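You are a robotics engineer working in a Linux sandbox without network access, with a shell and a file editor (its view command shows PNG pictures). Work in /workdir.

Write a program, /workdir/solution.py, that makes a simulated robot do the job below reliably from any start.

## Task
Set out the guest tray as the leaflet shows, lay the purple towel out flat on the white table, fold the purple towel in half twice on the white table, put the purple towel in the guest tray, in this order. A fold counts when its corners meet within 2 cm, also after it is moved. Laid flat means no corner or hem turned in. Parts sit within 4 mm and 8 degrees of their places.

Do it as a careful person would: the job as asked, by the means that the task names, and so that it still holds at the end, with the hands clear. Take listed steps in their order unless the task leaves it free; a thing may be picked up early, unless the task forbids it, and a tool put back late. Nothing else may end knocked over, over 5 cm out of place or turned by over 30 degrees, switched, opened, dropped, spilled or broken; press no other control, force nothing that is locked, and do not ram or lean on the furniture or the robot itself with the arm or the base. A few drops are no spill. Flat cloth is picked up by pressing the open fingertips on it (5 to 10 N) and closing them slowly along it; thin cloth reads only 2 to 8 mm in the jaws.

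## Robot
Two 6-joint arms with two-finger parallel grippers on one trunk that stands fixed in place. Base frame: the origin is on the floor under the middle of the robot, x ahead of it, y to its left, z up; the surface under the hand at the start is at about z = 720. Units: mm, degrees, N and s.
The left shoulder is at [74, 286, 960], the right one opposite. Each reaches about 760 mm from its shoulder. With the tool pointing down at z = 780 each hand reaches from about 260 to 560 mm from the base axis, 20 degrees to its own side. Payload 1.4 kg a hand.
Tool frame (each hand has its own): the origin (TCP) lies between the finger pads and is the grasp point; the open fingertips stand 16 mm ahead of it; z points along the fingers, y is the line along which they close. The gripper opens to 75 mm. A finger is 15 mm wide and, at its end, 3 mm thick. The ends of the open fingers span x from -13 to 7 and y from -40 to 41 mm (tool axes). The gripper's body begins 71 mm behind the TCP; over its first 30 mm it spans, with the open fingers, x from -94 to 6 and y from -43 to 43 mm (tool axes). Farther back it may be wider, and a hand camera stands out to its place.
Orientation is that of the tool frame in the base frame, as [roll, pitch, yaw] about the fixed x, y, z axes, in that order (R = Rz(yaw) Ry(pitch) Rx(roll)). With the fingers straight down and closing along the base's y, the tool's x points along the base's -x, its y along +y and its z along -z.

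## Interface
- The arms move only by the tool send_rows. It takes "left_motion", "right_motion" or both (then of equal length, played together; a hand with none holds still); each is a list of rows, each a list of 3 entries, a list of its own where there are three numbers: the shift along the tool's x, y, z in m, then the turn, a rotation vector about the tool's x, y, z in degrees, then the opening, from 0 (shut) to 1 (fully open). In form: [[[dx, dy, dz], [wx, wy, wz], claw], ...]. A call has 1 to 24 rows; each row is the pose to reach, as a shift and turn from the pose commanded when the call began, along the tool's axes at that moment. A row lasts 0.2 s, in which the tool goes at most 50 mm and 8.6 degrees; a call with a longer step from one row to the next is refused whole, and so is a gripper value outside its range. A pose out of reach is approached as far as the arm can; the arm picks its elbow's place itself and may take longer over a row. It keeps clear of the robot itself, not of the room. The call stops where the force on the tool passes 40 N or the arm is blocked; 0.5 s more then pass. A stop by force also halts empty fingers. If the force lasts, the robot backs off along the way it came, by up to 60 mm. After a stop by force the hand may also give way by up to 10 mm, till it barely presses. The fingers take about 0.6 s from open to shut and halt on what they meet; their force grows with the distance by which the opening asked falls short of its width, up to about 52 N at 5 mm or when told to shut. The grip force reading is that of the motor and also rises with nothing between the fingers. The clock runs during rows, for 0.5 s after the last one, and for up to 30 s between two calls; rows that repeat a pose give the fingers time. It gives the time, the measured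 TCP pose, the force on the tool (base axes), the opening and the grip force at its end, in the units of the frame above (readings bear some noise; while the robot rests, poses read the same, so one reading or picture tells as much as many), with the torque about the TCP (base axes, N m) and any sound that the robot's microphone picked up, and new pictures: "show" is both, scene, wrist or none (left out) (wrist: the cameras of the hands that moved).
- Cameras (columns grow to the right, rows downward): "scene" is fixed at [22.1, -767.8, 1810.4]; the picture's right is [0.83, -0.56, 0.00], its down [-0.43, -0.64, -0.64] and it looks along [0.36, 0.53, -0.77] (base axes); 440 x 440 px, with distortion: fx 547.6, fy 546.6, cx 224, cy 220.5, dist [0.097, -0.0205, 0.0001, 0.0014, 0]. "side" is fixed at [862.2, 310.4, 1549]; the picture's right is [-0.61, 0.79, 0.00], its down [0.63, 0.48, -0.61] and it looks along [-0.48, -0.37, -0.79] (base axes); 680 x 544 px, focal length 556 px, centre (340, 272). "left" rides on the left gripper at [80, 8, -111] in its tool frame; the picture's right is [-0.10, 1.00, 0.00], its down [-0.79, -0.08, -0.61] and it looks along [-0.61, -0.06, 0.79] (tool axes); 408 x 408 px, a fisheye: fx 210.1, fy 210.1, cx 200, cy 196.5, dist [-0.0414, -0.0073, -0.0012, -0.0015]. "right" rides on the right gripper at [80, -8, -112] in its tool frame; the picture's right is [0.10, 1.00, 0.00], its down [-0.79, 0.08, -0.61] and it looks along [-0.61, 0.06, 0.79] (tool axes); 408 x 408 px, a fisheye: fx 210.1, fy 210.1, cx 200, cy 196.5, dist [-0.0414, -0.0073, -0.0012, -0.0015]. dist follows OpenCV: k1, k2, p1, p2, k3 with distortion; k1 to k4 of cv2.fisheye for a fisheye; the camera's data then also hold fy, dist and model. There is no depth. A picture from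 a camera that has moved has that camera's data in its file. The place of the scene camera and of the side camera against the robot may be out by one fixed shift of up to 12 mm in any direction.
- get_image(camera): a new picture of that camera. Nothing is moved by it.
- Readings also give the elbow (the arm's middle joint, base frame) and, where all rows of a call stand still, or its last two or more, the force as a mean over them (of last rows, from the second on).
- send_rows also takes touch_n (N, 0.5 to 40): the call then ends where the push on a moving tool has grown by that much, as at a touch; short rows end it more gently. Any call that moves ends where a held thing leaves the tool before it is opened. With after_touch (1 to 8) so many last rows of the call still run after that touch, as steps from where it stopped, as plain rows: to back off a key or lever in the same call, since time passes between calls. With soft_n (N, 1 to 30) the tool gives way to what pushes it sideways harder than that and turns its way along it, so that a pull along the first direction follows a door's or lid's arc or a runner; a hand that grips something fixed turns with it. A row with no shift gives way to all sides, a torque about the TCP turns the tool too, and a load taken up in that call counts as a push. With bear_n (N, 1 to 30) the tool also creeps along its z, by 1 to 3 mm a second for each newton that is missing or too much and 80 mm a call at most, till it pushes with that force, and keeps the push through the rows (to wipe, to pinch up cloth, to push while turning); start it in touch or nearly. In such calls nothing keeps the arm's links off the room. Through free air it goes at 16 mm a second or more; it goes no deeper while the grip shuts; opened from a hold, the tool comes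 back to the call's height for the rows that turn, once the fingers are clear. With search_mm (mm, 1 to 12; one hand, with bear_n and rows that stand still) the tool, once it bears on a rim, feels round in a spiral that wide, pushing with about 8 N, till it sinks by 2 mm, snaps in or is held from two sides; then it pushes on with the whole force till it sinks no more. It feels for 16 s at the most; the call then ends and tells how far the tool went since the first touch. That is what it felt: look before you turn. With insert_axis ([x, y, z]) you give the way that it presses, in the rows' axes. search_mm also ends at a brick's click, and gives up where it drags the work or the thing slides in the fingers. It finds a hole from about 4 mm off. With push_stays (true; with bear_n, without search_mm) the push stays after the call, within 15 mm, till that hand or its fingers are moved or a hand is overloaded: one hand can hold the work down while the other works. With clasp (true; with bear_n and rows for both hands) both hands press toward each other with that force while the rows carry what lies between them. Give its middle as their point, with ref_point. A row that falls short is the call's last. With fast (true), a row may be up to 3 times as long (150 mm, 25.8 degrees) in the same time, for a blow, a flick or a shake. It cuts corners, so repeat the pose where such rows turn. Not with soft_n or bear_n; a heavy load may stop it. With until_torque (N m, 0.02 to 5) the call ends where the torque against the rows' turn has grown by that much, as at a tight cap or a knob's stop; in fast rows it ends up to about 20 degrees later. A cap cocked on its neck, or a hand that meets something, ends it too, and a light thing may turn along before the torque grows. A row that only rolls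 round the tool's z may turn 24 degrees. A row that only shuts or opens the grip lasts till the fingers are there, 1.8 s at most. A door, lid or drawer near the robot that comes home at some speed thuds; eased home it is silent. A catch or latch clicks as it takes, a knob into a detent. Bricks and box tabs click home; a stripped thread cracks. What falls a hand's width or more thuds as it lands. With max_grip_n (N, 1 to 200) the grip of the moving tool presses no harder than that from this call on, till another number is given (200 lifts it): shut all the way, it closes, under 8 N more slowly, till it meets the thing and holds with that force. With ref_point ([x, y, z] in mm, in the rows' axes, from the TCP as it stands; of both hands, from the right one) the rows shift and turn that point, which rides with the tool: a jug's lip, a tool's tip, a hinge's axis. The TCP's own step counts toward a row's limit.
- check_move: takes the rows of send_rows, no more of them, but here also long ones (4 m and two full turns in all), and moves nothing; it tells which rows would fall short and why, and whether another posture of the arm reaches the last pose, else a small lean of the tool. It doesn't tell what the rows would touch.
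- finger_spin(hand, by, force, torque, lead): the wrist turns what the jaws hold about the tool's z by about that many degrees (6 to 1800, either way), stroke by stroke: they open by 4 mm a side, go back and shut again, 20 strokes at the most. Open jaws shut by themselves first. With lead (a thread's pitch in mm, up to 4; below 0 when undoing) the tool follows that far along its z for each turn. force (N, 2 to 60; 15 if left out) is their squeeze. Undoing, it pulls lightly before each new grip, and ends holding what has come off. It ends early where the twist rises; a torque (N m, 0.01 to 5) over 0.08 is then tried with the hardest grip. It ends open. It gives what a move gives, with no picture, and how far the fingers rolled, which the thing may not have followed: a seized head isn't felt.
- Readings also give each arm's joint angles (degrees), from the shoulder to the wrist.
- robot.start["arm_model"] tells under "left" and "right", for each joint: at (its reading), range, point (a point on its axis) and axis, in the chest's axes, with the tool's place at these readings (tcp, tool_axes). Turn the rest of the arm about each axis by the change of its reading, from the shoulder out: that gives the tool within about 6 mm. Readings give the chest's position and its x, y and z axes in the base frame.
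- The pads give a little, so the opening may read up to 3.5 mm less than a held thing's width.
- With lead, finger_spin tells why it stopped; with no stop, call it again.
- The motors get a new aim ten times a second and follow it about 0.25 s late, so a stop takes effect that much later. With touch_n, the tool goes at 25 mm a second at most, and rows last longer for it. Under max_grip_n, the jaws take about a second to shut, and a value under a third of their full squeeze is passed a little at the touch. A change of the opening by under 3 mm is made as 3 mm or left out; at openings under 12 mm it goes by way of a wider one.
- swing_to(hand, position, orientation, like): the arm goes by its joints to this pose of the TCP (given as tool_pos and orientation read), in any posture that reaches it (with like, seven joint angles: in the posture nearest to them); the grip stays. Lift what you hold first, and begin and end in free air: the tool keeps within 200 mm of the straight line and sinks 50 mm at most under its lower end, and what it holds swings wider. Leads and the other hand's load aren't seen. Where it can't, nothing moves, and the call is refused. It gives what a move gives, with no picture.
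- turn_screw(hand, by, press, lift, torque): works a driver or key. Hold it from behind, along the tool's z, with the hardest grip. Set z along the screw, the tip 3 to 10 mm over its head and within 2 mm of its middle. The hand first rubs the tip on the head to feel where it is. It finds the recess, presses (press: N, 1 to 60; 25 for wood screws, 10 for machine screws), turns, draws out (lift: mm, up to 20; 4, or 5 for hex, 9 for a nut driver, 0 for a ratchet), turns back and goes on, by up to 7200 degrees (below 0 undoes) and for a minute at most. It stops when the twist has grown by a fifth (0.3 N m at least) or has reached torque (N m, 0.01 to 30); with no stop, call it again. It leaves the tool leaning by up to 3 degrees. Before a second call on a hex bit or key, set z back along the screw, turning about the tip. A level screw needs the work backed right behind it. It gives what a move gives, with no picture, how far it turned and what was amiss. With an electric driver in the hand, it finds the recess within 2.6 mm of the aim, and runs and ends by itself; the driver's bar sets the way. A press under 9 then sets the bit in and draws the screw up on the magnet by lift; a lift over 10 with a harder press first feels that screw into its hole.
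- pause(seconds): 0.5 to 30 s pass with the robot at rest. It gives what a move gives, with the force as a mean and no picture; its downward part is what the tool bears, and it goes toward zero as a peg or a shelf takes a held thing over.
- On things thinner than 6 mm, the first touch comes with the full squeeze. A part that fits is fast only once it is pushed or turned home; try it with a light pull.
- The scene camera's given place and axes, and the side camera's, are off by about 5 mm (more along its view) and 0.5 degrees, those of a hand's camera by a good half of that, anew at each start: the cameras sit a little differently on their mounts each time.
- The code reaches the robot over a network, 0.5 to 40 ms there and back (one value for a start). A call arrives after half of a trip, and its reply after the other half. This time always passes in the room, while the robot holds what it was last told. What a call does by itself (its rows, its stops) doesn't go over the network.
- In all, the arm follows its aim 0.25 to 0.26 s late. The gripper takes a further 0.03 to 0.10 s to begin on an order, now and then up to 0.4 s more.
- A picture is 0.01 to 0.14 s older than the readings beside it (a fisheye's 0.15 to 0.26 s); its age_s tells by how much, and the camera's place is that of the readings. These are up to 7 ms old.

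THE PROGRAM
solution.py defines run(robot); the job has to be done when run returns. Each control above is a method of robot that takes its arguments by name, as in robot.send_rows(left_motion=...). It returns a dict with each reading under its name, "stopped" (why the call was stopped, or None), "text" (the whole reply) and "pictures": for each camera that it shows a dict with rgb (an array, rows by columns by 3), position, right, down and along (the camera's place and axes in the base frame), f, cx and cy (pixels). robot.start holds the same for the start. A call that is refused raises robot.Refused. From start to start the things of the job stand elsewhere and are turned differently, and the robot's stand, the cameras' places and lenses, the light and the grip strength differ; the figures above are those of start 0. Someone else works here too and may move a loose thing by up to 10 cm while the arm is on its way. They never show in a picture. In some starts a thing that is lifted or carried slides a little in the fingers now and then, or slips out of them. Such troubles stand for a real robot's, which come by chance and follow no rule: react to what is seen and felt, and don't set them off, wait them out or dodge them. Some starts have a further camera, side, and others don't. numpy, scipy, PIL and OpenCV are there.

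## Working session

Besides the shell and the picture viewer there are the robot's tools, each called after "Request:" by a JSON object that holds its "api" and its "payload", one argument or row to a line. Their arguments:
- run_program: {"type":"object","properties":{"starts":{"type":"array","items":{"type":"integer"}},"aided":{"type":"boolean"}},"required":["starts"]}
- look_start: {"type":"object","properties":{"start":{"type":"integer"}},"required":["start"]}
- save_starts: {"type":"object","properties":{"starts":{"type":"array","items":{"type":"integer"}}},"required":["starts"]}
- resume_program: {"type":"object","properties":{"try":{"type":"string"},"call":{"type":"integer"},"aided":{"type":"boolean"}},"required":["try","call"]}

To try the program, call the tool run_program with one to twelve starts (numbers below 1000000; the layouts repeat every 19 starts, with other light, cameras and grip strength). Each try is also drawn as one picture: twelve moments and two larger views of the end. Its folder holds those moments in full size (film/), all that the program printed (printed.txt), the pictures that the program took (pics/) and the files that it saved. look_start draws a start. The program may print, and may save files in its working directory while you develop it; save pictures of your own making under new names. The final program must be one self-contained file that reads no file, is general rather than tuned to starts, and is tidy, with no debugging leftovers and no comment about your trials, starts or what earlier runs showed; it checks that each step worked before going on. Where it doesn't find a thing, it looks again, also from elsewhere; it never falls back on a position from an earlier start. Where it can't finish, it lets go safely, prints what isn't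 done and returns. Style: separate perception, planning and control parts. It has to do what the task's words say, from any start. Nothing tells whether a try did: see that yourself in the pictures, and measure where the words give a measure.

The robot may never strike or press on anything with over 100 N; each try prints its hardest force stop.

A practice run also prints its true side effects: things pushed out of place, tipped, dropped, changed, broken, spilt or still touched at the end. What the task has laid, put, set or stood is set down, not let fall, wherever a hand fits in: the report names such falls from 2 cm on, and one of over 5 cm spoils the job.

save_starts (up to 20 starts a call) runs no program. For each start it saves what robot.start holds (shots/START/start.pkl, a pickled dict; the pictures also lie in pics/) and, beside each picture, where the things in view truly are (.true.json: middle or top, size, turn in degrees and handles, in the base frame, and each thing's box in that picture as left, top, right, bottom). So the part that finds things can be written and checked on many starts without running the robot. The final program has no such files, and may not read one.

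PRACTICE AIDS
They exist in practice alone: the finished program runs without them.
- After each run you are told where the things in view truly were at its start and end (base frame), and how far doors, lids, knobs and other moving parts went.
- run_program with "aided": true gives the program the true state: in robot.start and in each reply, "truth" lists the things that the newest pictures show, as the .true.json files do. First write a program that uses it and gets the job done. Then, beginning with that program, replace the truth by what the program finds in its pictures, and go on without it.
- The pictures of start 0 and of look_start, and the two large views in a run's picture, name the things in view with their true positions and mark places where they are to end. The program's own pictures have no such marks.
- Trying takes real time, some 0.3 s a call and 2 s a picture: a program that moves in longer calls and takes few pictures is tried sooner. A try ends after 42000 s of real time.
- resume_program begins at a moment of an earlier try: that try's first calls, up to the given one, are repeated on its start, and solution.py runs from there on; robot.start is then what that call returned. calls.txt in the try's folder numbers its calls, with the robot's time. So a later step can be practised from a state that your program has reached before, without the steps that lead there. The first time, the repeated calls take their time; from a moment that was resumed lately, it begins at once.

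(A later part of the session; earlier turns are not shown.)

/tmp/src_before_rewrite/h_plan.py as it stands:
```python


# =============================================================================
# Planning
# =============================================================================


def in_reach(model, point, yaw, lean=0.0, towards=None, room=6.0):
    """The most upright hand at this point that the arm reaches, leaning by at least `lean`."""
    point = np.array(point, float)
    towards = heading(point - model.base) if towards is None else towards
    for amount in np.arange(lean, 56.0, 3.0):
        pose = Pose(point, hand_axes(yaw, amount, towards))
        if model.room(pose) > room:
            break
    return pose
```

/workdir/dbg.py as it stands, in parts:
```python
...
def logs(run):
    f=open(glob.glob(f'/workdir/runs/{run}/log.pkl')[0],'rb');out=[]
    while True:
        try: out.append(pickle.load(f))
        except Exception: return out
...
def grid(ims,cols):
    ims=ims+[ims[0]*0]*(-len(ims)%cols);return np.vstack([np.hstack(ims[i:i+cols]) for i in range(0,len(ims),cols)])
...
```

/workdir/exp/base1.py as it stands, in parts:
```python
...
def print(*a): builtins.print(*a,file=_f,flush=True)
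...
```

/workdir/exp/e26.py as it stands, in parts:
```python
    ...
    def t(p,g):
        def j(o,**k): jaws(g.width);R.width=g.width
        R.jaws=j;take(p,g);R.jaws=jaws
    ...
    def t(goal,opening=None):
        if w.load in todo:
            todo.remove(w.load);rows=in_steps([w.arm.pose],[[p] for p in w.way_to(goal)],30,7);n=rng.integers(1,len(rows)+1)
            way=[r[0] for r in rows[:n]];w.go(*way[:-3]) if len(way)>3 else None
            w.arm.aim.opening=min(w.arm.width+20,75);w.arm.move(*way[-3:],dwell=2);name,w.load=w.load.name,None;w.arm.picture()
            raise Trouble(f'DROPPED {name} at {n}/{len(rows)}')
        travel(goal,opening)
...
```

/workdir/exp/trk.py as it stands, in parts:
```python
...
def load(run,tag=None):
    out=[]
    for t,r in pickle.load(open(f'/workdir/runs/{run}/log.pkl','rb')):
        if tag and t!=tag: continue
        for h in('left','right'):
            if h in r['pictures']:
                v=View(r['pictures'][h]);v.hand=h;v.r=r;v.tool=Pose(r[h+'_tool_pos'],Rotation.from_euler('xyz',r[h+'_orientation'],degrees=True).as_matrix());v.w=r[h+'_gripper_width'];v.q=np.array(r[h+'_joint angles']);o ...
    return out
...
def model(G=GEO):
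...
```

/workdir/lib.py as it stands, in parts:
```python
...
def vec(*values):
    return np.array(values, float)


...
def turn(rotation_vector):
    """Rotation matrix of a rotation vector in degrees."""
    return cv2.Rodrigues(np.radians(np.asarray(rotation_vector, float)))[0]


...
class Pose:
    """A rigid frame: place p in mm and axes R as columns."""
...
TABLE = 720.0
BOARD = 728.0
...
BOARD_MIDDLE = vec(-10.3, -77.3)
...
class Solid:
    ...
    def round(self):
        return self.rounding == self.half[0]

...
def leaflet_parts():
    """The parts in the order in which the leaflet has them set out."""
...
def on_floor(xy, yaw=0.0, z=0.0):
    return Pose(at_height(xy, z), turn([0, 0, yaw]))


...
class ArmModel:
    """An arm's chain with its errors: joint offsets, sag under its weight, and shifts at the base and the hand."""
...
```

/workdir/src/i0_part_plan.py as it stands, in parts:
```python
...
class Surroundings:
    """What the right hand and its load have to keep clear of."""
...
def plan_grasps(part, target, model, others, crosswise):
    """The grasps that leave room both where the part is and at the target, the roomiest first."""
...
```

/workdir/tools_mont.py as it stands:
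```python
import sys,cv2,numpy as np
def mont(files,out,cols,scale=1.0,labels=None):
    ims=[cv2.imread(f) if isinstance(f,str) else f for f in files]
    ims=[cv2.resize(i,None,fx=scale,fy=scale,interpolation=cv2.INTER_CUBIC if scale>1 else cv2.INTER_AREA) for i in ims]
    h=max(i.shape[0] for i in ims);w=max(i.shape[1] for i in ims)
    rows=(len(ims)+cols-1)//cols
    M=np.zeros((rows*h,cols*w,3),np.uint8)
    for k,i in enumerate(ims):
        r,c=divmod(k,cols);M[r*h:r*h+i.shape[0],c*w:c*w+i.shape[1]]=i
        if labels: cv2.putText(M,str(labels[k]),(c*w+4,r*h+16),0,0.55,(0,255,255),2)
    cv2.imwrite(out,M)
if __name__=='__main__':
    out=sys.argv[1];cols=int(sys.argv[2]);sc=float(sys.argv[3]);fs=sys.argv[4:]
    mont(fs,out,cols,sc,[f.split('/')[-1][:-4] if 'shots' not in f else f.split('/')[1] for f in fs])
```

View /workdir/tmp/a.png

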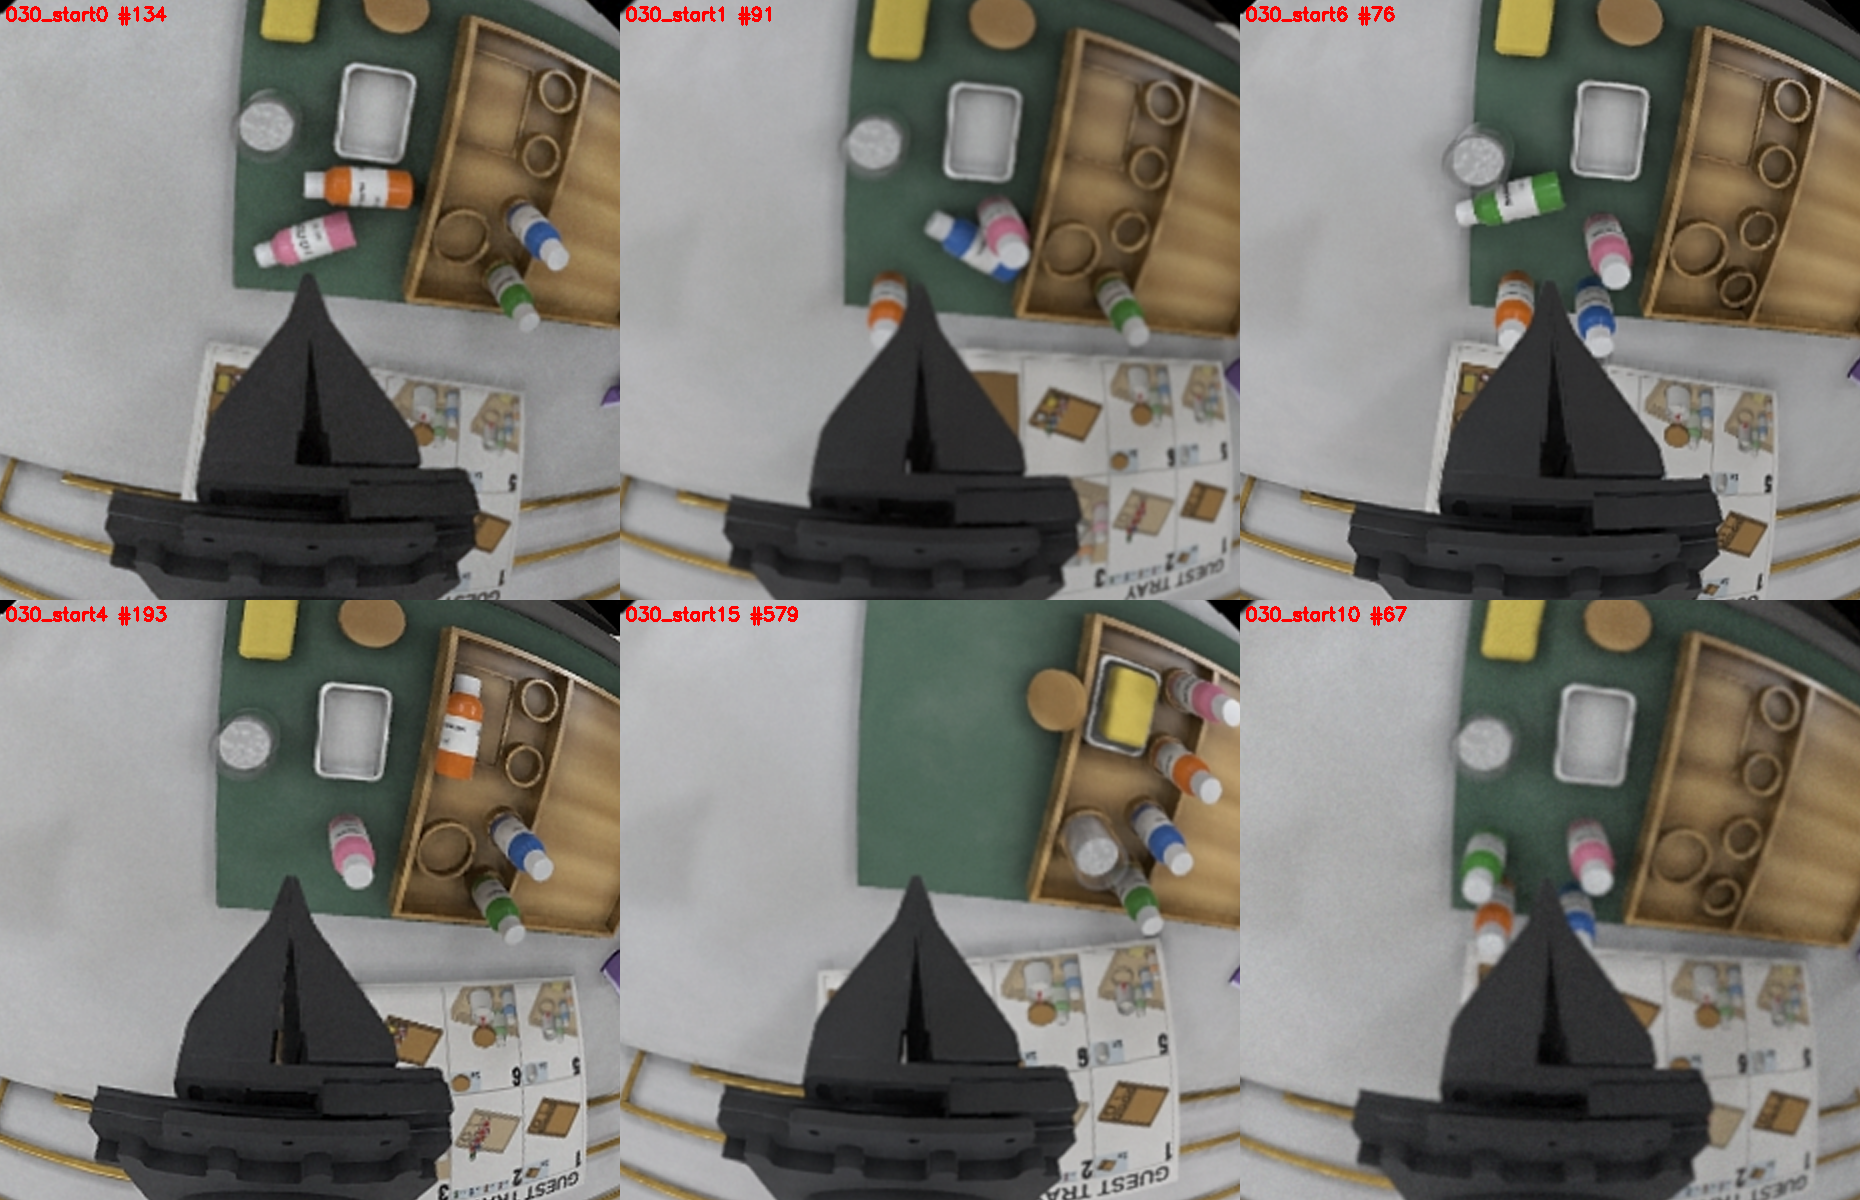

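```bash
cd /workdir && grep -v "locate\|reach\|  seat" runs/030_start4/out.txt | awk '/t=186/{f=1} f' | cut -c1-170 | head -24; python - <<'E'
from dbg import *
L=logs('030_start4')
for n,(name,kw,res) in enumerate(L):
    if 195<res.get('clock',0)<250 and name=='send_rows': print(n,res['clock'],len(kw['right_motion']),{k:v for k,v in kw.items() if 'motion' not in k},res['right_gripper_width'],res['right_grasp_force'],res['right_force'],res['right_tool_pos'],(res['stopped'] or '')[:50])
E
grep -v "locate\|reach\|  seat" runs/030_start10/out.txt | awk '/t=60 /{f=1} f' | cut -c1-170 | head -16;  grep -v "locate\|reach\|  seat" runs/030_start15/out.txt | awk '/t=107 /{f=1} f' | cut -c1-170 | head -70
```

```text
#118 t=186 w=761 FOUND body wash bottle [304.0, -291.0, 751.0] tilt 96 (array([-0.2,  0.3, -1.1]), 98)
#119 t=186 w=778 plan body wash bottle hand 8 10 60.0 to [497,-439,744] 0
#121 t=195 w=794   watch body wash bottle [10,-2,-13] | err [1,0,0] seat [-19,-68,-6] tilt 96
#123 t=197 w=801   watch body wash bottle [-7,-1,5] | err [0,0,1] seat [-19,-68,-6] tilt 96
#127 t=206 w=845 TROUBLE the body wash bottle isn't in the fingers
#133 t=217 w=891 FOUND body wash bottle [304.0, -291.0, 751.0] tilt 96 (array([ 0.1, -0.8, -0.3]), 98)
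#134 t=217 w=903 plan body wash bottle hand 5 10 60.0 to [497,-439,744] 1
#136 t=225 w=921   watch body wash bottle [33,1,-34] | err [3,-1,-4] seat [-19,-68,-6] tilt 96
#138 t=227 w=929   watch body wash bottle [-17,0,15] | err [2,-1,-1] seat [-19,-68,-6] tilt 96
#143 t=238 w=995 TROUBLE the body wash bottle isn't in the fingers
#149 t=248 w=1044 FOUND body wash bottle [303.0, -292.0, 751.0] tilt 96 (array([ 0.5, -1.3, -0.6]), 98)
#150 t=248 w=1056 plan body wash bottle hand -1 8 60.0 to [497,-439,744] 0
#152 t=256 w=1074   watch body wash bottle [20,0,-18] | err [2,-2,-2] seat [-20,-70,-6] tilt 96
#154 t=257 w=1081   watch body wash bottle [-16,-3,12] | err [1,-2,1] seat [-20,-70,-6] tilt 96
#158 t=267 w=1128 TROUBLE the body wash bottle isn't in the fingers
#164 t=277 w=1175 FOUND body wash bottle [303.0, -292.0, 751.0] tilt 96 (array([-0. , -1.2, -0.9]), 98)
#165 t=277 w=1189 plan body wash bottle hand 0 13 60.0 to [497,-439,744] 1
#167 t=285 w=1204   watch body wash bottle [24,6,-26] | err [2,-1,-3] seat [-20,-70,-6] tilt 96
#169 t=286 w=1212   watch body wash bottle [-16,-1,13] | err [1,-1,0] seat [-20,-70,-6] tilt 96
#175 t=298 w=1268 TROUBLE the body wash bottle isn't in the fingers
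#181 t=309 w=1318 FOUND body wash bottle [302.0, -291.0, 751.0] tilt 96 (array([ 0.6, -1.8, -1.6]), 97)
#182 t=309 w=1333 plan body wash bottle hand -1 23 60.0 to [497,-439,744] 4
#184 t=317 w=1345   watch body wash bottle [10,-11,1] | err [1,-3,0] seat [-21,-70,-6] tilt 96
#186 t=319 w=1353   watch body wash bottle [-9,5,5] | err [0,-3,1] seat [-21,-70,-6] tilt 96
120 195.2 20 {} 60.4 0.1 [1.6, 0.1, -0.6] [286.7, -295.4, 834.7] 
122 196.9 5 {} 60.4 0.0 [-0.8, 0.2, 0.5] [286.0, -294.6, 794.7] 
124 199.1 2 {'touch_n': 7.0} 60.4 0.0 [-0.6, -1.0, 0.8] [283.4, -294.0, 757.2] 
125 200.0 2 {} 60.4 0.1 [-0.5, -0.4, 0.0] [284.6, -294.3, 756.5] 
126 201.0 2 {} 60.4 0.1 [0.1, -0.9, 0.1] [288.5, -294.5, 757.2] 
127 206.5 1 {'max_grip_n': 20.0} 37.4 16.0 [0.7, -0.6, -0.4] [289.6, -296.5, 757.3] 
128 207.2 1 {} 49.6 0.0 [-0.8, 0.0, 0.0] [289.6, -296.0, 757.4] 
129 209.1 7 {} 49.6 0.1 [0.4, -0.8, -0.6] [288.9, -295.8, 858.5] 
130 213.1 12 {} 0.0 20.9 [-1.0, 0.3, 0.6] [354.2, -417.1, 956.3] 
132 217.4 19 {} 0.0 20.4 [1.1, -1.0, 0.8] [343.8, -409.9, 941.8] 
135 225.3 20 {} 60.0 0.1 [0.8, -0.7, 0.4] [315.4, -293.3, 835.9] 
137 227.0 5 {} 60.0 0.1 [0.5, -0.6, 1.1] [317.0, -288.3, 794.3] 
139 228.1 2 {} 60.0 0.2 [-1.2, -0.9, 0.8] [316.1, -289.9, 793.9] 
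140 230.1 2 {'touch_n': 7.0} 59.9 0.0 [-1.1, -1.3, 5.7] [325.5, -287.6, 764.6] 
141 231.0 2 {} 59.9 0.1 [-1.4, -1.1, 10.8] [325.4, -288.2, 763.3] 
142 231.9 2 {} 59.9 0.0 [-3.5, -2.4, 14.9] [324.6, -287.4, 762.8] 
143 237.5 1 {'max_grip_n': 20.0} 37.2 16.2 [-0.4, -0.2, 1.8] [304.1, -295.3, 750.5] 
144 238.4 1 {} 49.0 0.0 [0.8, -0.4, 4.6] [304.7, -297.8, 751.1] 
145 240.5 8 {} 49.2 0.1 [-1.0, 0.5, -0.1] [300.9, -296.7, 856.2] 
146 244.6 12 {} 0.0 26.8 [-0.9, 0.7, -0.4] [354.9, -417.0, 955.0] 
148 248.4 16 {} 0.0 26.8 [1.0, 0.0, 0.4] [342.5, -409.0, 944.0] 
#35 t=60 w=221 FOUND shampoo bottle [426.0, -284.0, 762.0] tilt 86 (array([ 1.1,  2.1, -2.2]), 86)
#36 t=60 w=234 plan shampoo bottle hand -93 26 46.0 to [451,-274,734] 0
#38 t=67 w=248   watch shampoo bottle [-15,-27,23] | err [0,-1,0] seat [-25,-10,8] tilt 86
#40 t=69 w=255   watch shampoo bottle [1,1,2] | err [0,-1,0] seat [-25,-10,8] tilt 86
#45 t=75 w=277 shut 29.4 [0,-2,13] | err [1,-1,0] seat [-26,-10,8] tilt 86
   #47 t=76.5  ['right hand would fall short:row 11, 12, 13, 14 (row 11: joint 4 at its end (1 is at the shoulder);']
   #48 t=76.5  ['right hand would fall short:row 11, 12, 13 (row 11: joint 4 at its end (1 is at the shoulder); sho']
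#51 t=84 w=323   load 55 110 [-505,1,407] bias [4,-17,11] | err [1,0,0] seat [-2,4,42] tilt 2
#52 t=86 w=335   ease [86,0,242,15,-19,-5]
#53 t=86 w=336   load 56 111 [-507,1,413] bias [6,-10,-5] | err [1,0,-1] seat [8,2,44] tilt 2
#54 t=88 w=348   ease [112,4,250,17,-23,-4]
#55 t=89 w=359   ease [68,16,197,17,-23,-2]
#56 t=91 w=372   ease [50,0,162,11,-14,-3]
   #57 t=92.1 stopped in row 3 (right hand): the force on the tool passed its limit at 44 N (the reading 
#57 t=92 w=380   ease [62,21,300,28,-19,-5]
#57 t=92 w=380 TROUBLE a move of the right hand ended early (stopped in row 3 (right hand): the force on the tool passed its limit at 44 N (the readings are from after th
#70 t=107 w=377 FOUND conditioner bottle [486.0, -334.0, 760.0] tilt 75 (array([-0.3,  0.4,  0.4]), 80)
#71 t=107 w=388 plan conditioner bottle hand -24 5 46.0 to [505,-452,744] 0
#73 t=116 w=401   lost jar 34 136
#73 t=116 w=401   watch conditioner bottle [-2,15,21] | err [-1,1,1] seat [49,-60,-4] tilt 75
#75 t=117 w=408   watch conditioner bottle [7,-3,-21] | err [0,0,0] seat [49,-60,-4] tilt 75
#80 t=124 w=428 shut 29.4 [-18,-3,5] | err [0,0,0] seat [49,-60,-3] tilt 75
#85 t=132 w=465   load 89 110 [268,0,194] bias [0,0,0] | err [1,0,-3] seat [66,-132,10] tilt 85
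#86 t=134 w=474 down -0.5 [3,0] [-2,1,2]
#87 t=135 w=478 open 43.4 | err [0,0,0] seat [68,-136,-9] tilt 90
#89 t=137 w=489 plan conditioner bottle hand 90 0 46.0 to [505,-452,744] 0
#91 t=141 w=497   watch conditioner bottle [7,4,17] | err [0,0,0] seat [68,-136,-9] tilt 90
#93 t=143 w=503   watch conditioner bottle [7,10,5] | err [1,1,1] seat [68,-136,-9] tilt 90
#99 t=151 w=525 shut 29.3 [-5,-2,22] | err [1,1,1] seat [68,-136,-9] tilt 90
#103 t=154 w=537   load 119 167 [477,0,71] bias [0,0,0] | err [0,-1,1] seat [72,-136,24] tilt 88
#104 t=156 w=549 down -1.2 [-1,6] [-1,0,5]
#105 t=157 w=554 open 44.2 | err [0,-1,-1] seat [67,-134,-9] tilt 90
#107 t=159 w=567 plan conditioner bottle hand 90 1 46.0 to [465,-447,744] 0
#109 t=163 w=573   watch conditioner bottle [1,19,6] | err [0,1,-3] seat [67,-134,-9] tilt 90
#111 t=164 w=579   watch conditioner bottle [8,7,22] | err [1,2,-1] seat [67,-134,-9] tilt 90
#115 t=170 w=598 shut 29.3 [-5,-1,21] | err [1,2,-1] seat [67,-134,-9] tilt 90
   #117 t=171.4  ['right hand would fall short:row 11, 12, 13 (row 11: joint 6 at its end (1 is at the shoulder); sho']
#120 t=182 w=648   load 85 130 [467,-6,78] bias [0,0,0] | err [-1,-4,0] seat [29,-212,17] tilt 86
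#121 t=184 w=659 down 0.5 [9,-11] [-2,0,3]
#122 t=185 w=662 open 44.2 | err [-1,-3,1] seat [29,-214,-9] tilt 90
#124 t=187 w=678 plan conditioner bottle hand -90 0 46.0 to [465,-447,744] 0
#126 t=191 w=684   watch conditioner bottle [-4,12,26] | err [-1,-2,0] seat [29,-214,-8] tilt 90
#128 t=193 w=690   watch conditioner bottle [3,-15,-3] | err [-1,-4,0] seat [29,-214,-8] tilt 90
#134 t=201 w=713 shut 29.3 [2,-12,21] | err [1,-3,1] seat [27,-214,-10] tilt 90
#138 t=205 w=732   load 82 138 [454,3,80] bias [0,0,0] | err [0,-2,-1] seat [28,-216,19] tilt 86
#139 t=207 w=744 down -0.8 [10,5] [1,-2,2]
#140 t=208 w=748 open 44.2 | err [0,-2,0] seat [28,-214,-9] tilt 90
#142 t=210 w=762 plan conditioner bottle hand -90 15 46.0 to [465,-447,744] 0
#144 t=215 w=770   lost jar 43 171
#144 t=215 w=770   watch conditioner bottle [-4,11,35] | err [0,-1,1] seat [28,-214,-9] tilt 90
#146 t=217 w=777   lost jar 37 173
#146 t=217 w=777   watch conditioner bottle [-16,-12,2] | err [-1,-2,0] seat [28,-214,-9] tilt 90
#152 t=224 w=801 shut 29.3 [-17,29,-13] | err [-3,-2,0] seat [30,-214,-9] tilt 90
#156 t=228 w=820   load 84 127 [459,-7,-5] bias [0,0,0] | err [0,-1,0] seat [28,-218,22] tilt 86
#157 t=231 w=833 down 0.2 [2,0] [-1,0,4]
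#158 t=232 w=839 open 44.2 | err [0,0,1] seat [28,-216,-9] tilt 90
#160 t=234 w=857 plan conditioner bottle hand -90 15 46.0 to [465,-447,744] 0
#162 t=239 w=864   lost jar 38 169
#162 t=239 w=864   watch conditioner bottle [-13,-2,34] | err [-1,0,1] seat [28,-216,-9] tilt 90
#164 t=240 w=871   lost jar 42 193
#164 t=240 w=871   watch conditioner bottle [-6,-18,-2] | err [-2,-2,2] seat [28,-216,-9] tilt 90
#170 t=248 w=896 shut 29.3 [-9,10,6] | err [-2,-2,2] seat [28,-216,-9] tilt 90
#174 t=252 w=916   load 82 127 [450,-4,-16] bias [0,0,0] | err [0,-1,-1] seat [31,-218,19] tilt 87
#175 t=254 w=928 down -0.7 [4,-1] [0,-1,4]
#176 t=256 w=933 open 44.2 | err [0,0,0] seat [28,-216,-9] tilt 90
#178 t=257 w=948 plan conditioner bottle hand -90 15 46.0 to [465,-447,744] 0
#180 t=262 w=956   lost jar 41 171
#180 t=262 w=956   watch conditioner bottle [-8,-11,34] | err [-1,-1,1] seat [28,-216,-9] tilt 90
#182 t=264 w=963   lost jar 45 191
#182 t=264 w=963   watch conditioner bottle [0,-7,1] | err [-1,-2,1] seat [28,-216,-9] tilt 90
#186 t=270 w=982 shut 29.3 [2,5,8] | err [-1,-2,1] seat [28,-216,-9] tilt 90
#190 t=273 w=1001   load 78 119 [441,-4,-22] bias [0,0,0] | err [0,-1,0] seat [30,-216,21] tilt 87
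#191 t=276 w=1014 down 1.0 [-1,-18] [0,0,4]
#192 t=277 w=1018 open 44.2 | err [-2,-2,2] seat [29,-216,-9] tilt 90
#194 t=279 w=1036 plan conditioner bottle hand -90 15 46.0 to [465,-447,744] 0
#196 t=284 w=1043   lost jar 46 173
#196 t=284 w=1043   watch conditioner bottle [4,1,17] | err [-1,-2,1] seat [29,-216,-9] tilt 90
#198 t=286 w=1050   lost jar 50 190
#198 t=286 w=1050   watch conditioner bottle [-6,-7,0] | err [-2,-3,1] seat [29,-216,-9] tilt 90
#203 t=293 w=1073 shut 29.3 [8,6,26] | err [-1,-2,1] seat [28,-216,-9] tilt 90
#207 t=296 w=1094   load 78 119 [439,-1,-45] bias [0,0,0] | err [0,0,0] seat [29,-218,18] tilt 87
#208 t=299 w=1108 down 0.0 [8,-6] [-1,0,4]
#209 t=300 w=1112 open 44.2 | err [1,0,1] seat [28,-216,-9] tilt 90
#211 t=302 w=1127 plan conditioner bottle hand -90 15 46.0 to [465,-447,744] 0
#213 t=307 w=1134   lost jar 33 171
#213 t=307 w=1134   watch conditioner bottle [-11,-9,28] | err [-1,-1,1] seat [28,-216,-9] tilt 90
```

```bash
cd /workdir && cat src/g_kinematics.py src/h_plan.py src/k_scene.py src/a_geometry.py; grep "reach" runs/030_start10/out.txt | head -3 | cut -c1-260
```

```text
# =============================================================================
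# The arm's model: kinematics, and how far the true hand is from the read one
# =============================================================================


def read_pose(readings, side):
    axes = Rotation.from_euler("xyz", readings[side + "_orientation"], degrees=True).as_matrix()
    return Pose(readings[side + "_tool_pos"], axes)


class ArmModel:
    """An arm's chain with its errors: joint offsets, sag under its weight, and shifts at the base and the hand."""

    SPREAD = np.r_[[5.0], [3.0] * 5, [0.7] * 3, [15.0] * 3, [4.0] * 3, [1.0] * 3]
    USUAL = np.r_[np.zeros(6), 1.0, -1.3, 1.3, np.zeros(9)]
    UNEXPLAINED = np.diag(vec(0.6, 0.6, 0.6, 0.12, 0.12, 0.12) ** 2)
    FRICTION_LAG = vec(0.16, 0.43, 0.33, 0.16, 0.2, 0.27)
    # The readings are unreliable near a straight elbow and near the stop of the wrist's pitch.
    KEEP_OFF = np.array([[0, 0], [0, 0], [39, 0], [0, -6], [0, 0], [0, 0]])
    STIFFNESS = vec(80.0, 70.0, 80.0, 22.0, 16.0, 16.0)

    def __init__(self, start, side):
        model = start["arm_model"][side]
        self.moving = [i for i, axis in enumerate(model["axis"]) if norm(axis) > 0.5]
        self.zero = np.array(model["at"])[self.moving]
        self.limits = np.array(model["range"])[self.moving] + self.KEEP_OFF
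        self.points = np.array(model["point"])[self.moving]
        self.axes = np.array([unit(model["axis"][i]) for i in self.moving])
        self.chest = Pose(start["chest position"], np.array(start["chest axes"]).T)
        self.tool = Pose(model["tcp"], Rotation.from_matrix(np.array(model["tool_axes"]).T).as_matrix())
        self.errors = self.USUAL.copy()
        self.sightings = []

    @property
    def base(self):
        return self.chest.outward(self.points[0])

    def chain(self, joints):
        """The read pose of the hand, and a point on each joint's axis with that axis."""
        frame, points, axes = self.chest, [], []
        for point, axis, angle in zip(self.points, self.axes, joints - self.zero):
            points.append(frame.outward(point))
            axes.append(frame.R @ axis)
            rotation = turn(axis * angle)
            frame = frame @ Pose(point - rotation @ point, rotation)
        return frame @ self.tool, np.array(points), np.array(axes)

    def true_chain(self, joints, errors=None):
        errors = self.errors if errors is None else errors
        hand, points, axes = self.chain(joints)
        levers = np.array([points[4], points[4], hand.p]) - points[1:4]
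        weight = (axes[1:4, 1] * levers[:, 0] - axes[1:4, 0] * levers[:, 1]) / 300.0
        hand, points, axes = self.chain(joints + errors[:6] + np.r_[0, weight * errors[6:9], 0, 0])
        return hand.shifted(errors[9:12]) @ Pose(errors[12:15], turn(errors[15:])), points + errors[9:12], axes

    def lead(self, joints, slack, press):
        """Degrees by which the aim must be ahead of each joint, against its friction and to press down."""
        hand, points, axes = self.chain(joints)
        torques = -press * np.cross(axes, hand.outward(UP * FINGERTIP) - points)[:, 2] / 1000
        return self.FRICTION_LAG * slack + np.degrees(torques / self.STIFFNESS)

    def solve(self, target, joints, chain=None):
        """Joint angles near the given ones that put the hand at the target; None if there are none."""
        for _ in range(25):
            hand, points, axes = (chain or self.true_chain)(joints)
            miss = hand.step_to(target)
            if norm(miss) < 0.03:
                return joints
            slopes = np.vstack([np.radians(np.cross(axes, hand.p - points)).T, axes.T])
            step = np.linalg.solve(slopes.T @ slopes + 1e-3 * np.eye(6), slopes.T @ miss)
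            joints = joints + step * min(1.0, 25.0 / np.abs(step).max())
        return None

    def room(self, target):
        """Degrees that the tightest joint has left with the hand at the target; negative if out of reach."""
        outward = heading(target.p - self.base)
        sense = self.axes[0, 2]
        rest = self.zero[0] + sense * wrap(outward - heading(self.tool.p - self.points[0]))
        roll = self.zero[5] + np.sign(self.axes[5, 2]) * wrap(
            heading(target.R[:, 1]) - heading(self.tool.R[:, 1]) - sense * (rest - self.zero[0]))
        joints = self.solve(target, vec(rest, 35.0, 90.0, 45.0, 90.0, roll))
        if joints is None:
            return -1.0
        return self.to_stops(joints).min()

    def to_stops(self, joints):
        """Degrees that each joint has left, whether it is where it reads or where it seems to be."""
        both = np.array([joints, joints + self.errors[:6]])
        return np.minimum(both - self.limits[:, 0], self.limits[:, 1] - both).min(axis=0)

    def joints_of(self, readings, side):
        """Joint angles that agree with the finer reading of the tool's pose."""
        rough = np.array(readings[side + "_joint angles"], float)[self.moving]
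        fine = self.solve(read_pose(readings, side), rough, self.chain)
        return rough if fine is None else fine

    def learn(self, joints, mount, camera, information):
        """Takes in a camera pose that a picture has shown."""
        covariance = 0.5 * np.linalg.inv(information + 1e-5 * np.eye(6)) + self.UNEXPLAINED
        weight = np.linalg.cholesky(np.linalg.inv(covariance)).T
        self._refit(lambda errors: weight @ (self.true_chain(joints, errors)[0] @ mount).step_to(camera))

    def learn_height(self, joints, point, z):
        """Takes in the height at which a point of the hand has touched."""
        self._refit(lambda errors: (z - self.true_chain(joints, errors)[0].outward([point])[:, 2]) / 0.7)

    def _refit(self, miss):
        steps = 0.05 * np.eye(len(self.errors))
        for _ in range(3):
            here = miss(self.errors)
            slopes = np.stack([(here - miss(self.errors + step)) / 0.05 for step in steps], axis=1)
            newest = (slopes, here + slopes @ self.errors)
            rows = np.vstack([s[0] for s in self.sightings + [newest]] + [np.diag(1 / self.SPREAD)])
            sides = np.concatenate([s[1] for s in self.sightings + [newest]] + [self.USUAL / self.SPREAD])
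            self.errors = np.linalg.lstsq(rows, sides, rcond=None)[0]
        self.sightings.append(newest)


# =============================================================================
# Planning: hand poses
# =============================================================================


def least_lean(model, pose_at, most=50.0):
    """The pose_at(lean) with the least lean that the arm reaches with room to spare, or else the roomiest."""
    rooms = []
    for lean in np.arange(0.0, most + 1, 5.0):
        rooms.append(model.room(pose_at(lean)))
        if rooms[-1] > 5:
            low, high = max(lean - 5, 0), lean
            while high - low > 1:
                middle = (low + high) / 2
                low, high = (low, middle) if model.room(pose_at(middle)) > 5 else (middle, high)
            return pose_at(high)
    return pose_at(5.0 * np.argmax(rooms))


def lean_of(pose):
    return math.degrees(math.acos(min(-pose.R[2, 2], 1.0)))


def leaning_out(model, point, axes, lean):
    """These axes with the fingers swung away from the arm's shoulder."""
    outward = direction(heading(point - model.base))
    return turn(vec(outward[1], -outward[0], 0) * lean) @ axes


def in_reach(model, point, yaw, lean=0.0):
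    """The hand at this point, leaning outward as far as the arm needs."""
    point = np.array(point, float)
    return least_lean(model, lambda more: Pose(point, leaning_out(model, point, hand_axes(yaw, lean), more)))


def on_tips(point, axes):
    return Pose(point - axes[:, 2] * FINGERTIP + UP * 6 * abs(axes[2, 0]), axes)


def tips_at(model, point, yaw, lean=0.0):
    """The hand with its fingertips at this point, leaning outward as far as the arm needs."""
    return least_lean(model, lambda more: on_tips(point, leaning_out(model, point, hand_axes(yaw, lean), more)))


def tips_level_at(model, point, yaw, lean=0.0):
    """The hand with both fingertips at this point's height: it leans only about the line of closing."""
    sense = 1 if abs(wrap(heading(point - model.base) - yaw)) < 90 else -1
    return least_lean(model, lambda more: on_tips(point, hand_axes(yaw, lean + sense * more)), 40.0)


# =============================================================================
# The job: finding the tray, and teaching each arm where it truly is
# =============================================================================


class Scene:
    """Where the tray and its board are. Every picture that shows the tray refines the model of its arm."""

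    def __init__(self, body):
        self.body = body
        self.tray = self.board = None

    def look(self, arm):
        view = arm.picture()
        fit = fit_tray(view, self.tray, vec(3, 3, 3, 0.6, 0.6, 0.6), (5, 3, 2, 2))
        if fit.share < 0.4 and fit.agreeing < 150 and self._find_moved_tray(view):
            return view
        if fit.agreeing > 45 and fit.share > 0.4:
            view.camera = view.camera.nudged(fit.values)
            arm.model.learn(arm.joints, arm.mount, view.camera, fit.information)
        return view

    def _find_moved_tray(self, view):
        rough = search_tray(view, self.tray.yaw + np.arange(-30.0, 31.0, 5.0))
        if rough is None:
            return False
        fit = fit_tray(view, rough, vec(15, 15, 1, 0.2, 0.2, 4), (10, 7, 5, 3, 2, 2))
        if fit.agreeing < 150 or fit.share < 0.6:
            return False
        tray = view.camera @ view.camera.nudged(fit.values).inverse() @ rough
        self.tray = on_floor(tray.outward(UP * TRAY_TOP), tray.yaw)
        return True

    def sight_tray(self, arm):
        """Teaches an arm that may still be far off; tells whether its picture showed the tray."""
        view = arm.picture()
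        arm.learn_mount(view)
        tray = self.tray or search_tray(view)
        if tray is None:
            return False
        for start in (view.camera, match_tray_area(view, tray)):
            view.camera = start
            for reaches in ((12, 9, 7, 5, 3, 2), (4, 3, 2, 2)):
                fit = fit_tray(view, tray, vec(60, 60, 60, 10, 10, 10), reaches)
                view.camera = view.camera.nudged(fit.values)
            if fit.agreeing > 130 and fit.share > 0.55:
                if self.tray is None:
                    self.tray, self.board = tray, tray @ on_floor(BOARD_MIDDLE)
                arm.model.learn(arm.joints, arm.mount, view.camera, fit.information)
                return True
        return False

    def find_tray(self):
        left, right = self.body.left, self.body.right
        if self.sight_tray(left) or self.sight_tray(right):
            return
        for y in (-200.0, -350.0, -80.0):
            right.move(Pose((380, y, 980), hand_axes()), dwell=2)
            if self.sight_tray(right):
                return
        raise Trouble("the tray isn't found")

    def teach(self, arm, poses):
        seen = 0
        for pose in poses:
            if arm.model.room(pose) > 5:
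                arm.move(pose, dwell=2)
                seen += self.sight_tray(arm)
        if seen < 2:
            raise Trouble(f"the {arm.side} hand's camera doesn't show the tray clearly")
import math
from dataclasses import dataclass, replace

import cv2
import numpy as np
from scipy import ndimage, optimize
from scipy.spatial.transform import Rotation

# =============================================================================
# Geometry
# =============================================================================

UP = np.array([0.0, 0.0, 1.0])
FINGERS_DOWN = np.diag([-1.0, 1.0, -1.0])


def vec(*values):
    return np.array(values, float)


def norm(v):
    return float(np.linalg.norm(v))


def unit(v):
    return np.asarray(v, float) / max(norm(v), 1e-9)


def at_height(xy, z):
    return vec(xy[0], xy[1], z)


def heading(v):
    return math.degrees(math.atan2(v[1], v[0]))


def direction(degrees):
    return vec(math.cos(math.radians(degrees)), math.sin(math.radians(degrees)))


def wrap(degrees, period=360.0):
    return (degrees + period / 2) % period - period / 2


def turn(rotation_vector):
    """Rotation matrix of a rotation vector in degrees."""
    return cv2.Rodrigues(np.radians(np.asarray(rotation_vector, float)))[0]


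def turn_vector(matrix):
    return Rotation.from_matrix(matrix).as_rotvec(degrees=True)


def hand_axes(yaw=0.0, lean=0.0, towards=None):
    """Fingers down, turned by yaw, their tips then swung by lean to the heading `towards`."""
    way = direction(yaw if towards is None else towards)
    return turn(vec(way[1], -way[0], 0.0) * lean) @ turn([0, 0, yaw]) @ FINGERS_DOWN


class Pose:
    """A rigid frame: place p in mm and axes R as columns."""

    def __init__(self, p=(0.0, 0.0, 0.0), R=None):
        self.p = np.array(p, float)
        self.R = np.eye(3) if R is None else np.array(R, float)

    def __matmul__(self, other):
        return Pose(self.p + self.R @ other.p, self.R @ other.R)

    def inverse(self):
        return Pose(-self.R.T @ self.p, self.R.T)

    def outward(self, points):
        return np.asarray(points, float) @ self.R.T + self.p

    def inward(self, points):
        return (np.asarray(points, float) - self.p) @ self.R

    def shifted(self, shift):
        return Pose(self.p + shift, self.R)

    def nudged(self, step):
        """Shifted by step[:3] and turned about its own origin by step[3:], in outer axes."""
        return Pose(self.p + step[:3], turn(step[3:]) @ self.R)

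    def step_to(self, other):
        return np.r_[other.p - self.p, turn_vector(other.R @ self.R.T)]

    def blend(self, other, share):
        return self.nudged(self.step_to(other) * share)

    @property
    def yaw(self):
        return heading(self.R[:, 0])
#47 t=76 w=288   reach t: row 11,12,13,14 (row 11: joint 4 at its end (1 is at the shoulder); short by 8.0 mm and 303.0 degrees; another posture
#48 t=76 w=292   reach t: row 11,12,13 (row 11: joint 4 at its end (1 is at the shoulder); short by 18.0 mm and 320.0 degrees; another posture of
```

```bash
cd /workdir && cat t78.py; cat > t88.py <<'E'
from dbg import *
import time
st=pickle.load(open('shots/10/start.pkl','rb'));model=ArmModel(st,'right')
print(model.limits.tolist())
class S: pass
for by in (-140,-340):
  for bx in (345,445):
    s=S();s.board=on_floor((bx,by),0,0);s.tray=s.board@on_floor(-BOARD_MIDDLE)
    parts=leaflet_parts();p=parts[0]
    for (x,y,z) in ((380-bx,-170,BOARD),(330-bx,-310,TABLE),(420-bx,-310,TABLE)):
        row=[];t=time.time()
        for yaw in range(0,360,30):
            spot=s.board@on_floor((x,y),z=z)
            p.pose=spot@on_floor((0,0),yaw,15.5)@Pose(vec(-42,0,0),turn([0,90,0]))
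            g=plan_grasps(p,spot,model,Surroundings(s,[]),True);g2=plan_grasps(p,s.tray@Pose(p.seat),model,Surroundings(s,[]),True)
            row.append(f'{yaw}:{len(g)}/{len(g2)}')
        print(bx,by,spot.p,*row,round(time.time()-t))
E
python t88.py
```

```text
from dbg import *
import sys,time,json,collections
k=int(sys.argv[1]);start=pickle.load(open(f'shots/{k}/start.pkl','rb'));T={}
for f in glob.glob(f'shots/{k}/pics/*.true.json'):
    for t in json.load(open(f))['things']: T[t['name']]=t
class S: tray=on_floor(T['bamboo guest tray']['centre']);board=tray@on_floor(BOARD_MIDDLE)
m=ArmModel(start,'right');rng=np.random.default_rng(k);out=[]
for trial in range(14):
    parts=leaflet_parts();i=rng.integers(4)
    for j,p in enumerate(parts):
        t=T[NAMES[p.name]];p.pose=S.tray@Pose(p.seat) if j<i else on_floor(t['centre'],t['yaw']+90,728)
    p=parts[i];o=Surroundings(S,others_of(p,parts));home=p.pose.p
    for _ in range(200):
        c=home[:2]+(S.tray.outward(p.seat)-home)[:2]*rng.random()**2+rng.normal(0,40,2);yaw=rng.uniform(-180,180)
        for z in np.arange(735.5,772,1):
            P=on_floor(c,yaw,z)@Pose(vec(-42.5,0,0),turn([0,90,0]))
            if o.distance(P.outward(np.vstack([BOTTLE.contour(h,step=30) for h in range(0,70,6)])))>-.3: break
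        else: continue
        break
    p.pose=P;t0=time.process_time();chain=''
    for step in range(3):
        g=None
        for n,tg in enumerate([S.tray@Pose(p.seat)]+o.free_spots(p)):
            g=plan_grasp(p,tg,m,o,[],n>0)
            if g: break
        if g is None: chain+=' NONE';break
        c_,pose=best_spin(p,g.target,g.grip.inverse(),m,o)
        chain+=f' {n}:{lean_of(p.pose@g.grip):.0f}/{lean_of(pose@g.grip):.0f}'
        if n==0: break
        p.pose=pose
    out.append(f'{i} {S.board.inward(at_height(c,z)).astype(int).tolist()} y{yaw:.0f}{chain} {time.process_time()-t0:.0f}s')
print(k,' | '.join(out))
[[-148.0, 173.0], [-88.0, 118.0], [41.0, 175.0], [-88.0, 82.0], [2.0, 178.0], [-118.0, 118.0]]
345 -140 [ 380. -310.  728.] 0:0/0 30:0/0 60:2/2 90:5/5 120:6/6 150:2/2 180:5/5 210:5/5 240:10/10 270:8/8 300:2/2 330:0/0 21
345 -140 [ 330. -450.  720.] 0:0/0 30:2/2 60:5/5 90:7/7 120:5/5 150:5/5 180:4/4 210:10/10 240:9/9 270:3/3 300:0/0 330:0/0 23
345 -140 [ 420. -450.  720.] 0:0/0 30:0/0 60:4/4 90:7/7 120:5/5 150:5/5 180:5/5 210:10/10 240:10/10 270:1/1 300:0/0 330:0/0 21
445 -140 [ 380. -310.  728.] 0:0/0 30:0/0 60:2/2 90:7/6 120:4/3 150:5/4 180:5/4 210:5/4 240:10/9 270:8/7 300:2/2 330:0/0 25
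445 -140 [ 330. -450.  720.] 0:0/0 30:2/2 60:5/4 90:7/6 120:5/4 150:5/4 180:4/3 210:10/9 240:9/8 270:3/3 300:0/0 330:0/0 24
445 -140 [ 420. -450.  720.] 0:0/0 30:0/0 60:4/3 90:7/6 120:5/4 150:5/4 180:5/4 210:10/9 240:10/9 270:1/1 300:0/0 330:0/0 24
345 -340 [ 380. -510.  728.] 0:0/0 30:0/0 60:4/4 90:5/5 120:4/4 150:2/2 180:5/5 210:10/10 240:9/9 270:0/0 300:0/0 330:0/0 17
345 -340 [ 330. -650.  720.] 0:0/0 30:5/5 60:7/7 90:5/5 120:5/5 150:5/5 180:9/9 210:10/10 240:0/0 270:0/0 300:0/0 330:0/0 23
345 -340 [ 420. -650.  720.] 0:0/0 30:0/0 60:5/5 90:5/5 120:5/5 150:5/5 180:5/5 210:10/10 240:0/0 270:0/0 300:0/0 330:0/0 16
445 -340 [ 380. -510.  728.] 0:0/0 30:0/0 60:6/6 90:7/7 120:2/2 150:5/5 180:5/5 210:10/10 240:9/9 270:0/0 300:0/0 330:0/0 20
445 -340 [ 330. -650.  720.] 0:0/0 30:5/5 60:7/7 90:5/5 120:5/5 150:5/5 180:9/9 210:10/10 240:0/0 270:0/0 300:0/0 330:0/0 22
445 -340 [ 420. -650.  720.] 0:0/0 30:0/0 60:7/7 90:5/5 120:5/5 150:5/5 180:5/5 210:10/10 240:0/0 270:0/0 300:0/0 330:0/0 20
```

```bash
cd /workdir && python - <<'E'
from dbg import *
L=logs('030_start10');ims=[]
for n in range(46,60):
    name,kw,res=L[n]
    if name=='send_rows': print(n,res['clock'],res['right_force'],res['right_wrist_torque'],res['right_tool_pos'],res['right_orientation'],res['right_joint angles'],res['right_elbow'],[k for k in res if 'reach' in k or 'sound' in k])
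    if name=='get_image': ims.append(cv2.resize(res['pictures']['right']['rgb'][...,::-1],None,fx=1.5,fy=1.5))
cv2.imwrite('tmp/a.png',grid(ims,3))
for n in (51,):print([(t['name'],t['centre']) for t in L[n][2]['truth']])
E
ls runs/030_start10/film
```

```text
46 76.5 [-0.5, 0.9, -1.5] [0.02, -0.04, 0.03] [429.4, -265.4, 792.3] [178.2, 27.1, 82.5] [11.0, 36.1, 0.0, 101.3, 50.0, 116.2, 109.8] [232.1, -266.0, 1172.9] []
50 83.8 [-0.3, 1.0, 1.0] [-0.23, 0.09, 0.05] [444.1, -276.5, 835.5] [-177.1, -57.1, 72.3] [-21.5, 45.6, 0.0, 104.8, 40.6, 33.6, 78.8] [254.1, -375.9, 1145.1] []
52 85.7 [-2.1, 1.8, 12.6] [-1.63, 0.44, -0.12] [453.7, -278.7, 835.9] [-178.8, -57.5, 73.7] [-21.3, 46.9, 0.0, 102.3, 40.8, 33.1, 78.9] [257.9, -377.0, 1140.1] []
54 87.6 [-1.0, 2.3, 23.4] [-2.81, 0.82, -0.2] [457.1, -280.0, 834.4] [-179.5, -57.6, 74.2] [-21.3, 47.5, 0.0, 101.5, 40.6, 32.9, 79.0] [260.1, -378.0, 1138.1] []
55 89.3 [-1.4, 3.6, 30.5] [-3.87, 1.1, -0.35] [452.6, -278.8, 829.1] [-179.6, -57.6, 74.5] [-21.4, 47.8, 0.0, 102.6, 39.5, 33.0, 78.5] [261.2, -379.1, 1137.1] []
56 91.1 [-2.4, 4.9, 36.2] [-4.51, 1.27, -0.34] [450.8, -280.5, 825.6] [-178.3, -56.8, 73.3] [-21.6, 48.0, 0.0, 102.6, 39.9, 33.9, 78.5] [260.9, -380.1, 1137.0] []
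57 92.1 [1.1, 0.5, 4.5] [-0.66, 0.25, 0.06] [451.9, -278.2, 839.3] [-178.2, -58.6, 73.1] [-21.5, 46.7, 0.0, 102.6, 41.4, 32.0, 78.5] [256.9, -378.0, 1141.0] []
59 96.8 [-0.6, 2.1, 0.2] [0.01, -0.05, 0.0] [409.2, -501.8, 804.6] [158.2, -46.2, 93.6] [-49.5, 67.6, 0.0, 63.1, 75.3, 45.6, 35.5] [231.0, -501.1, 1060.2] []
00_0s.png
01_28s.png
02_55s.png
03_89s.png
04_116s.png
05_147s.png
06_186s.png
07_233s.png
08_291s.png
09_383s.png
10_476s.png
11_565s.pngTraceback (most recent call last):
  File "<stdin>", line 8, in <module>
KeyError: 'centre'
```

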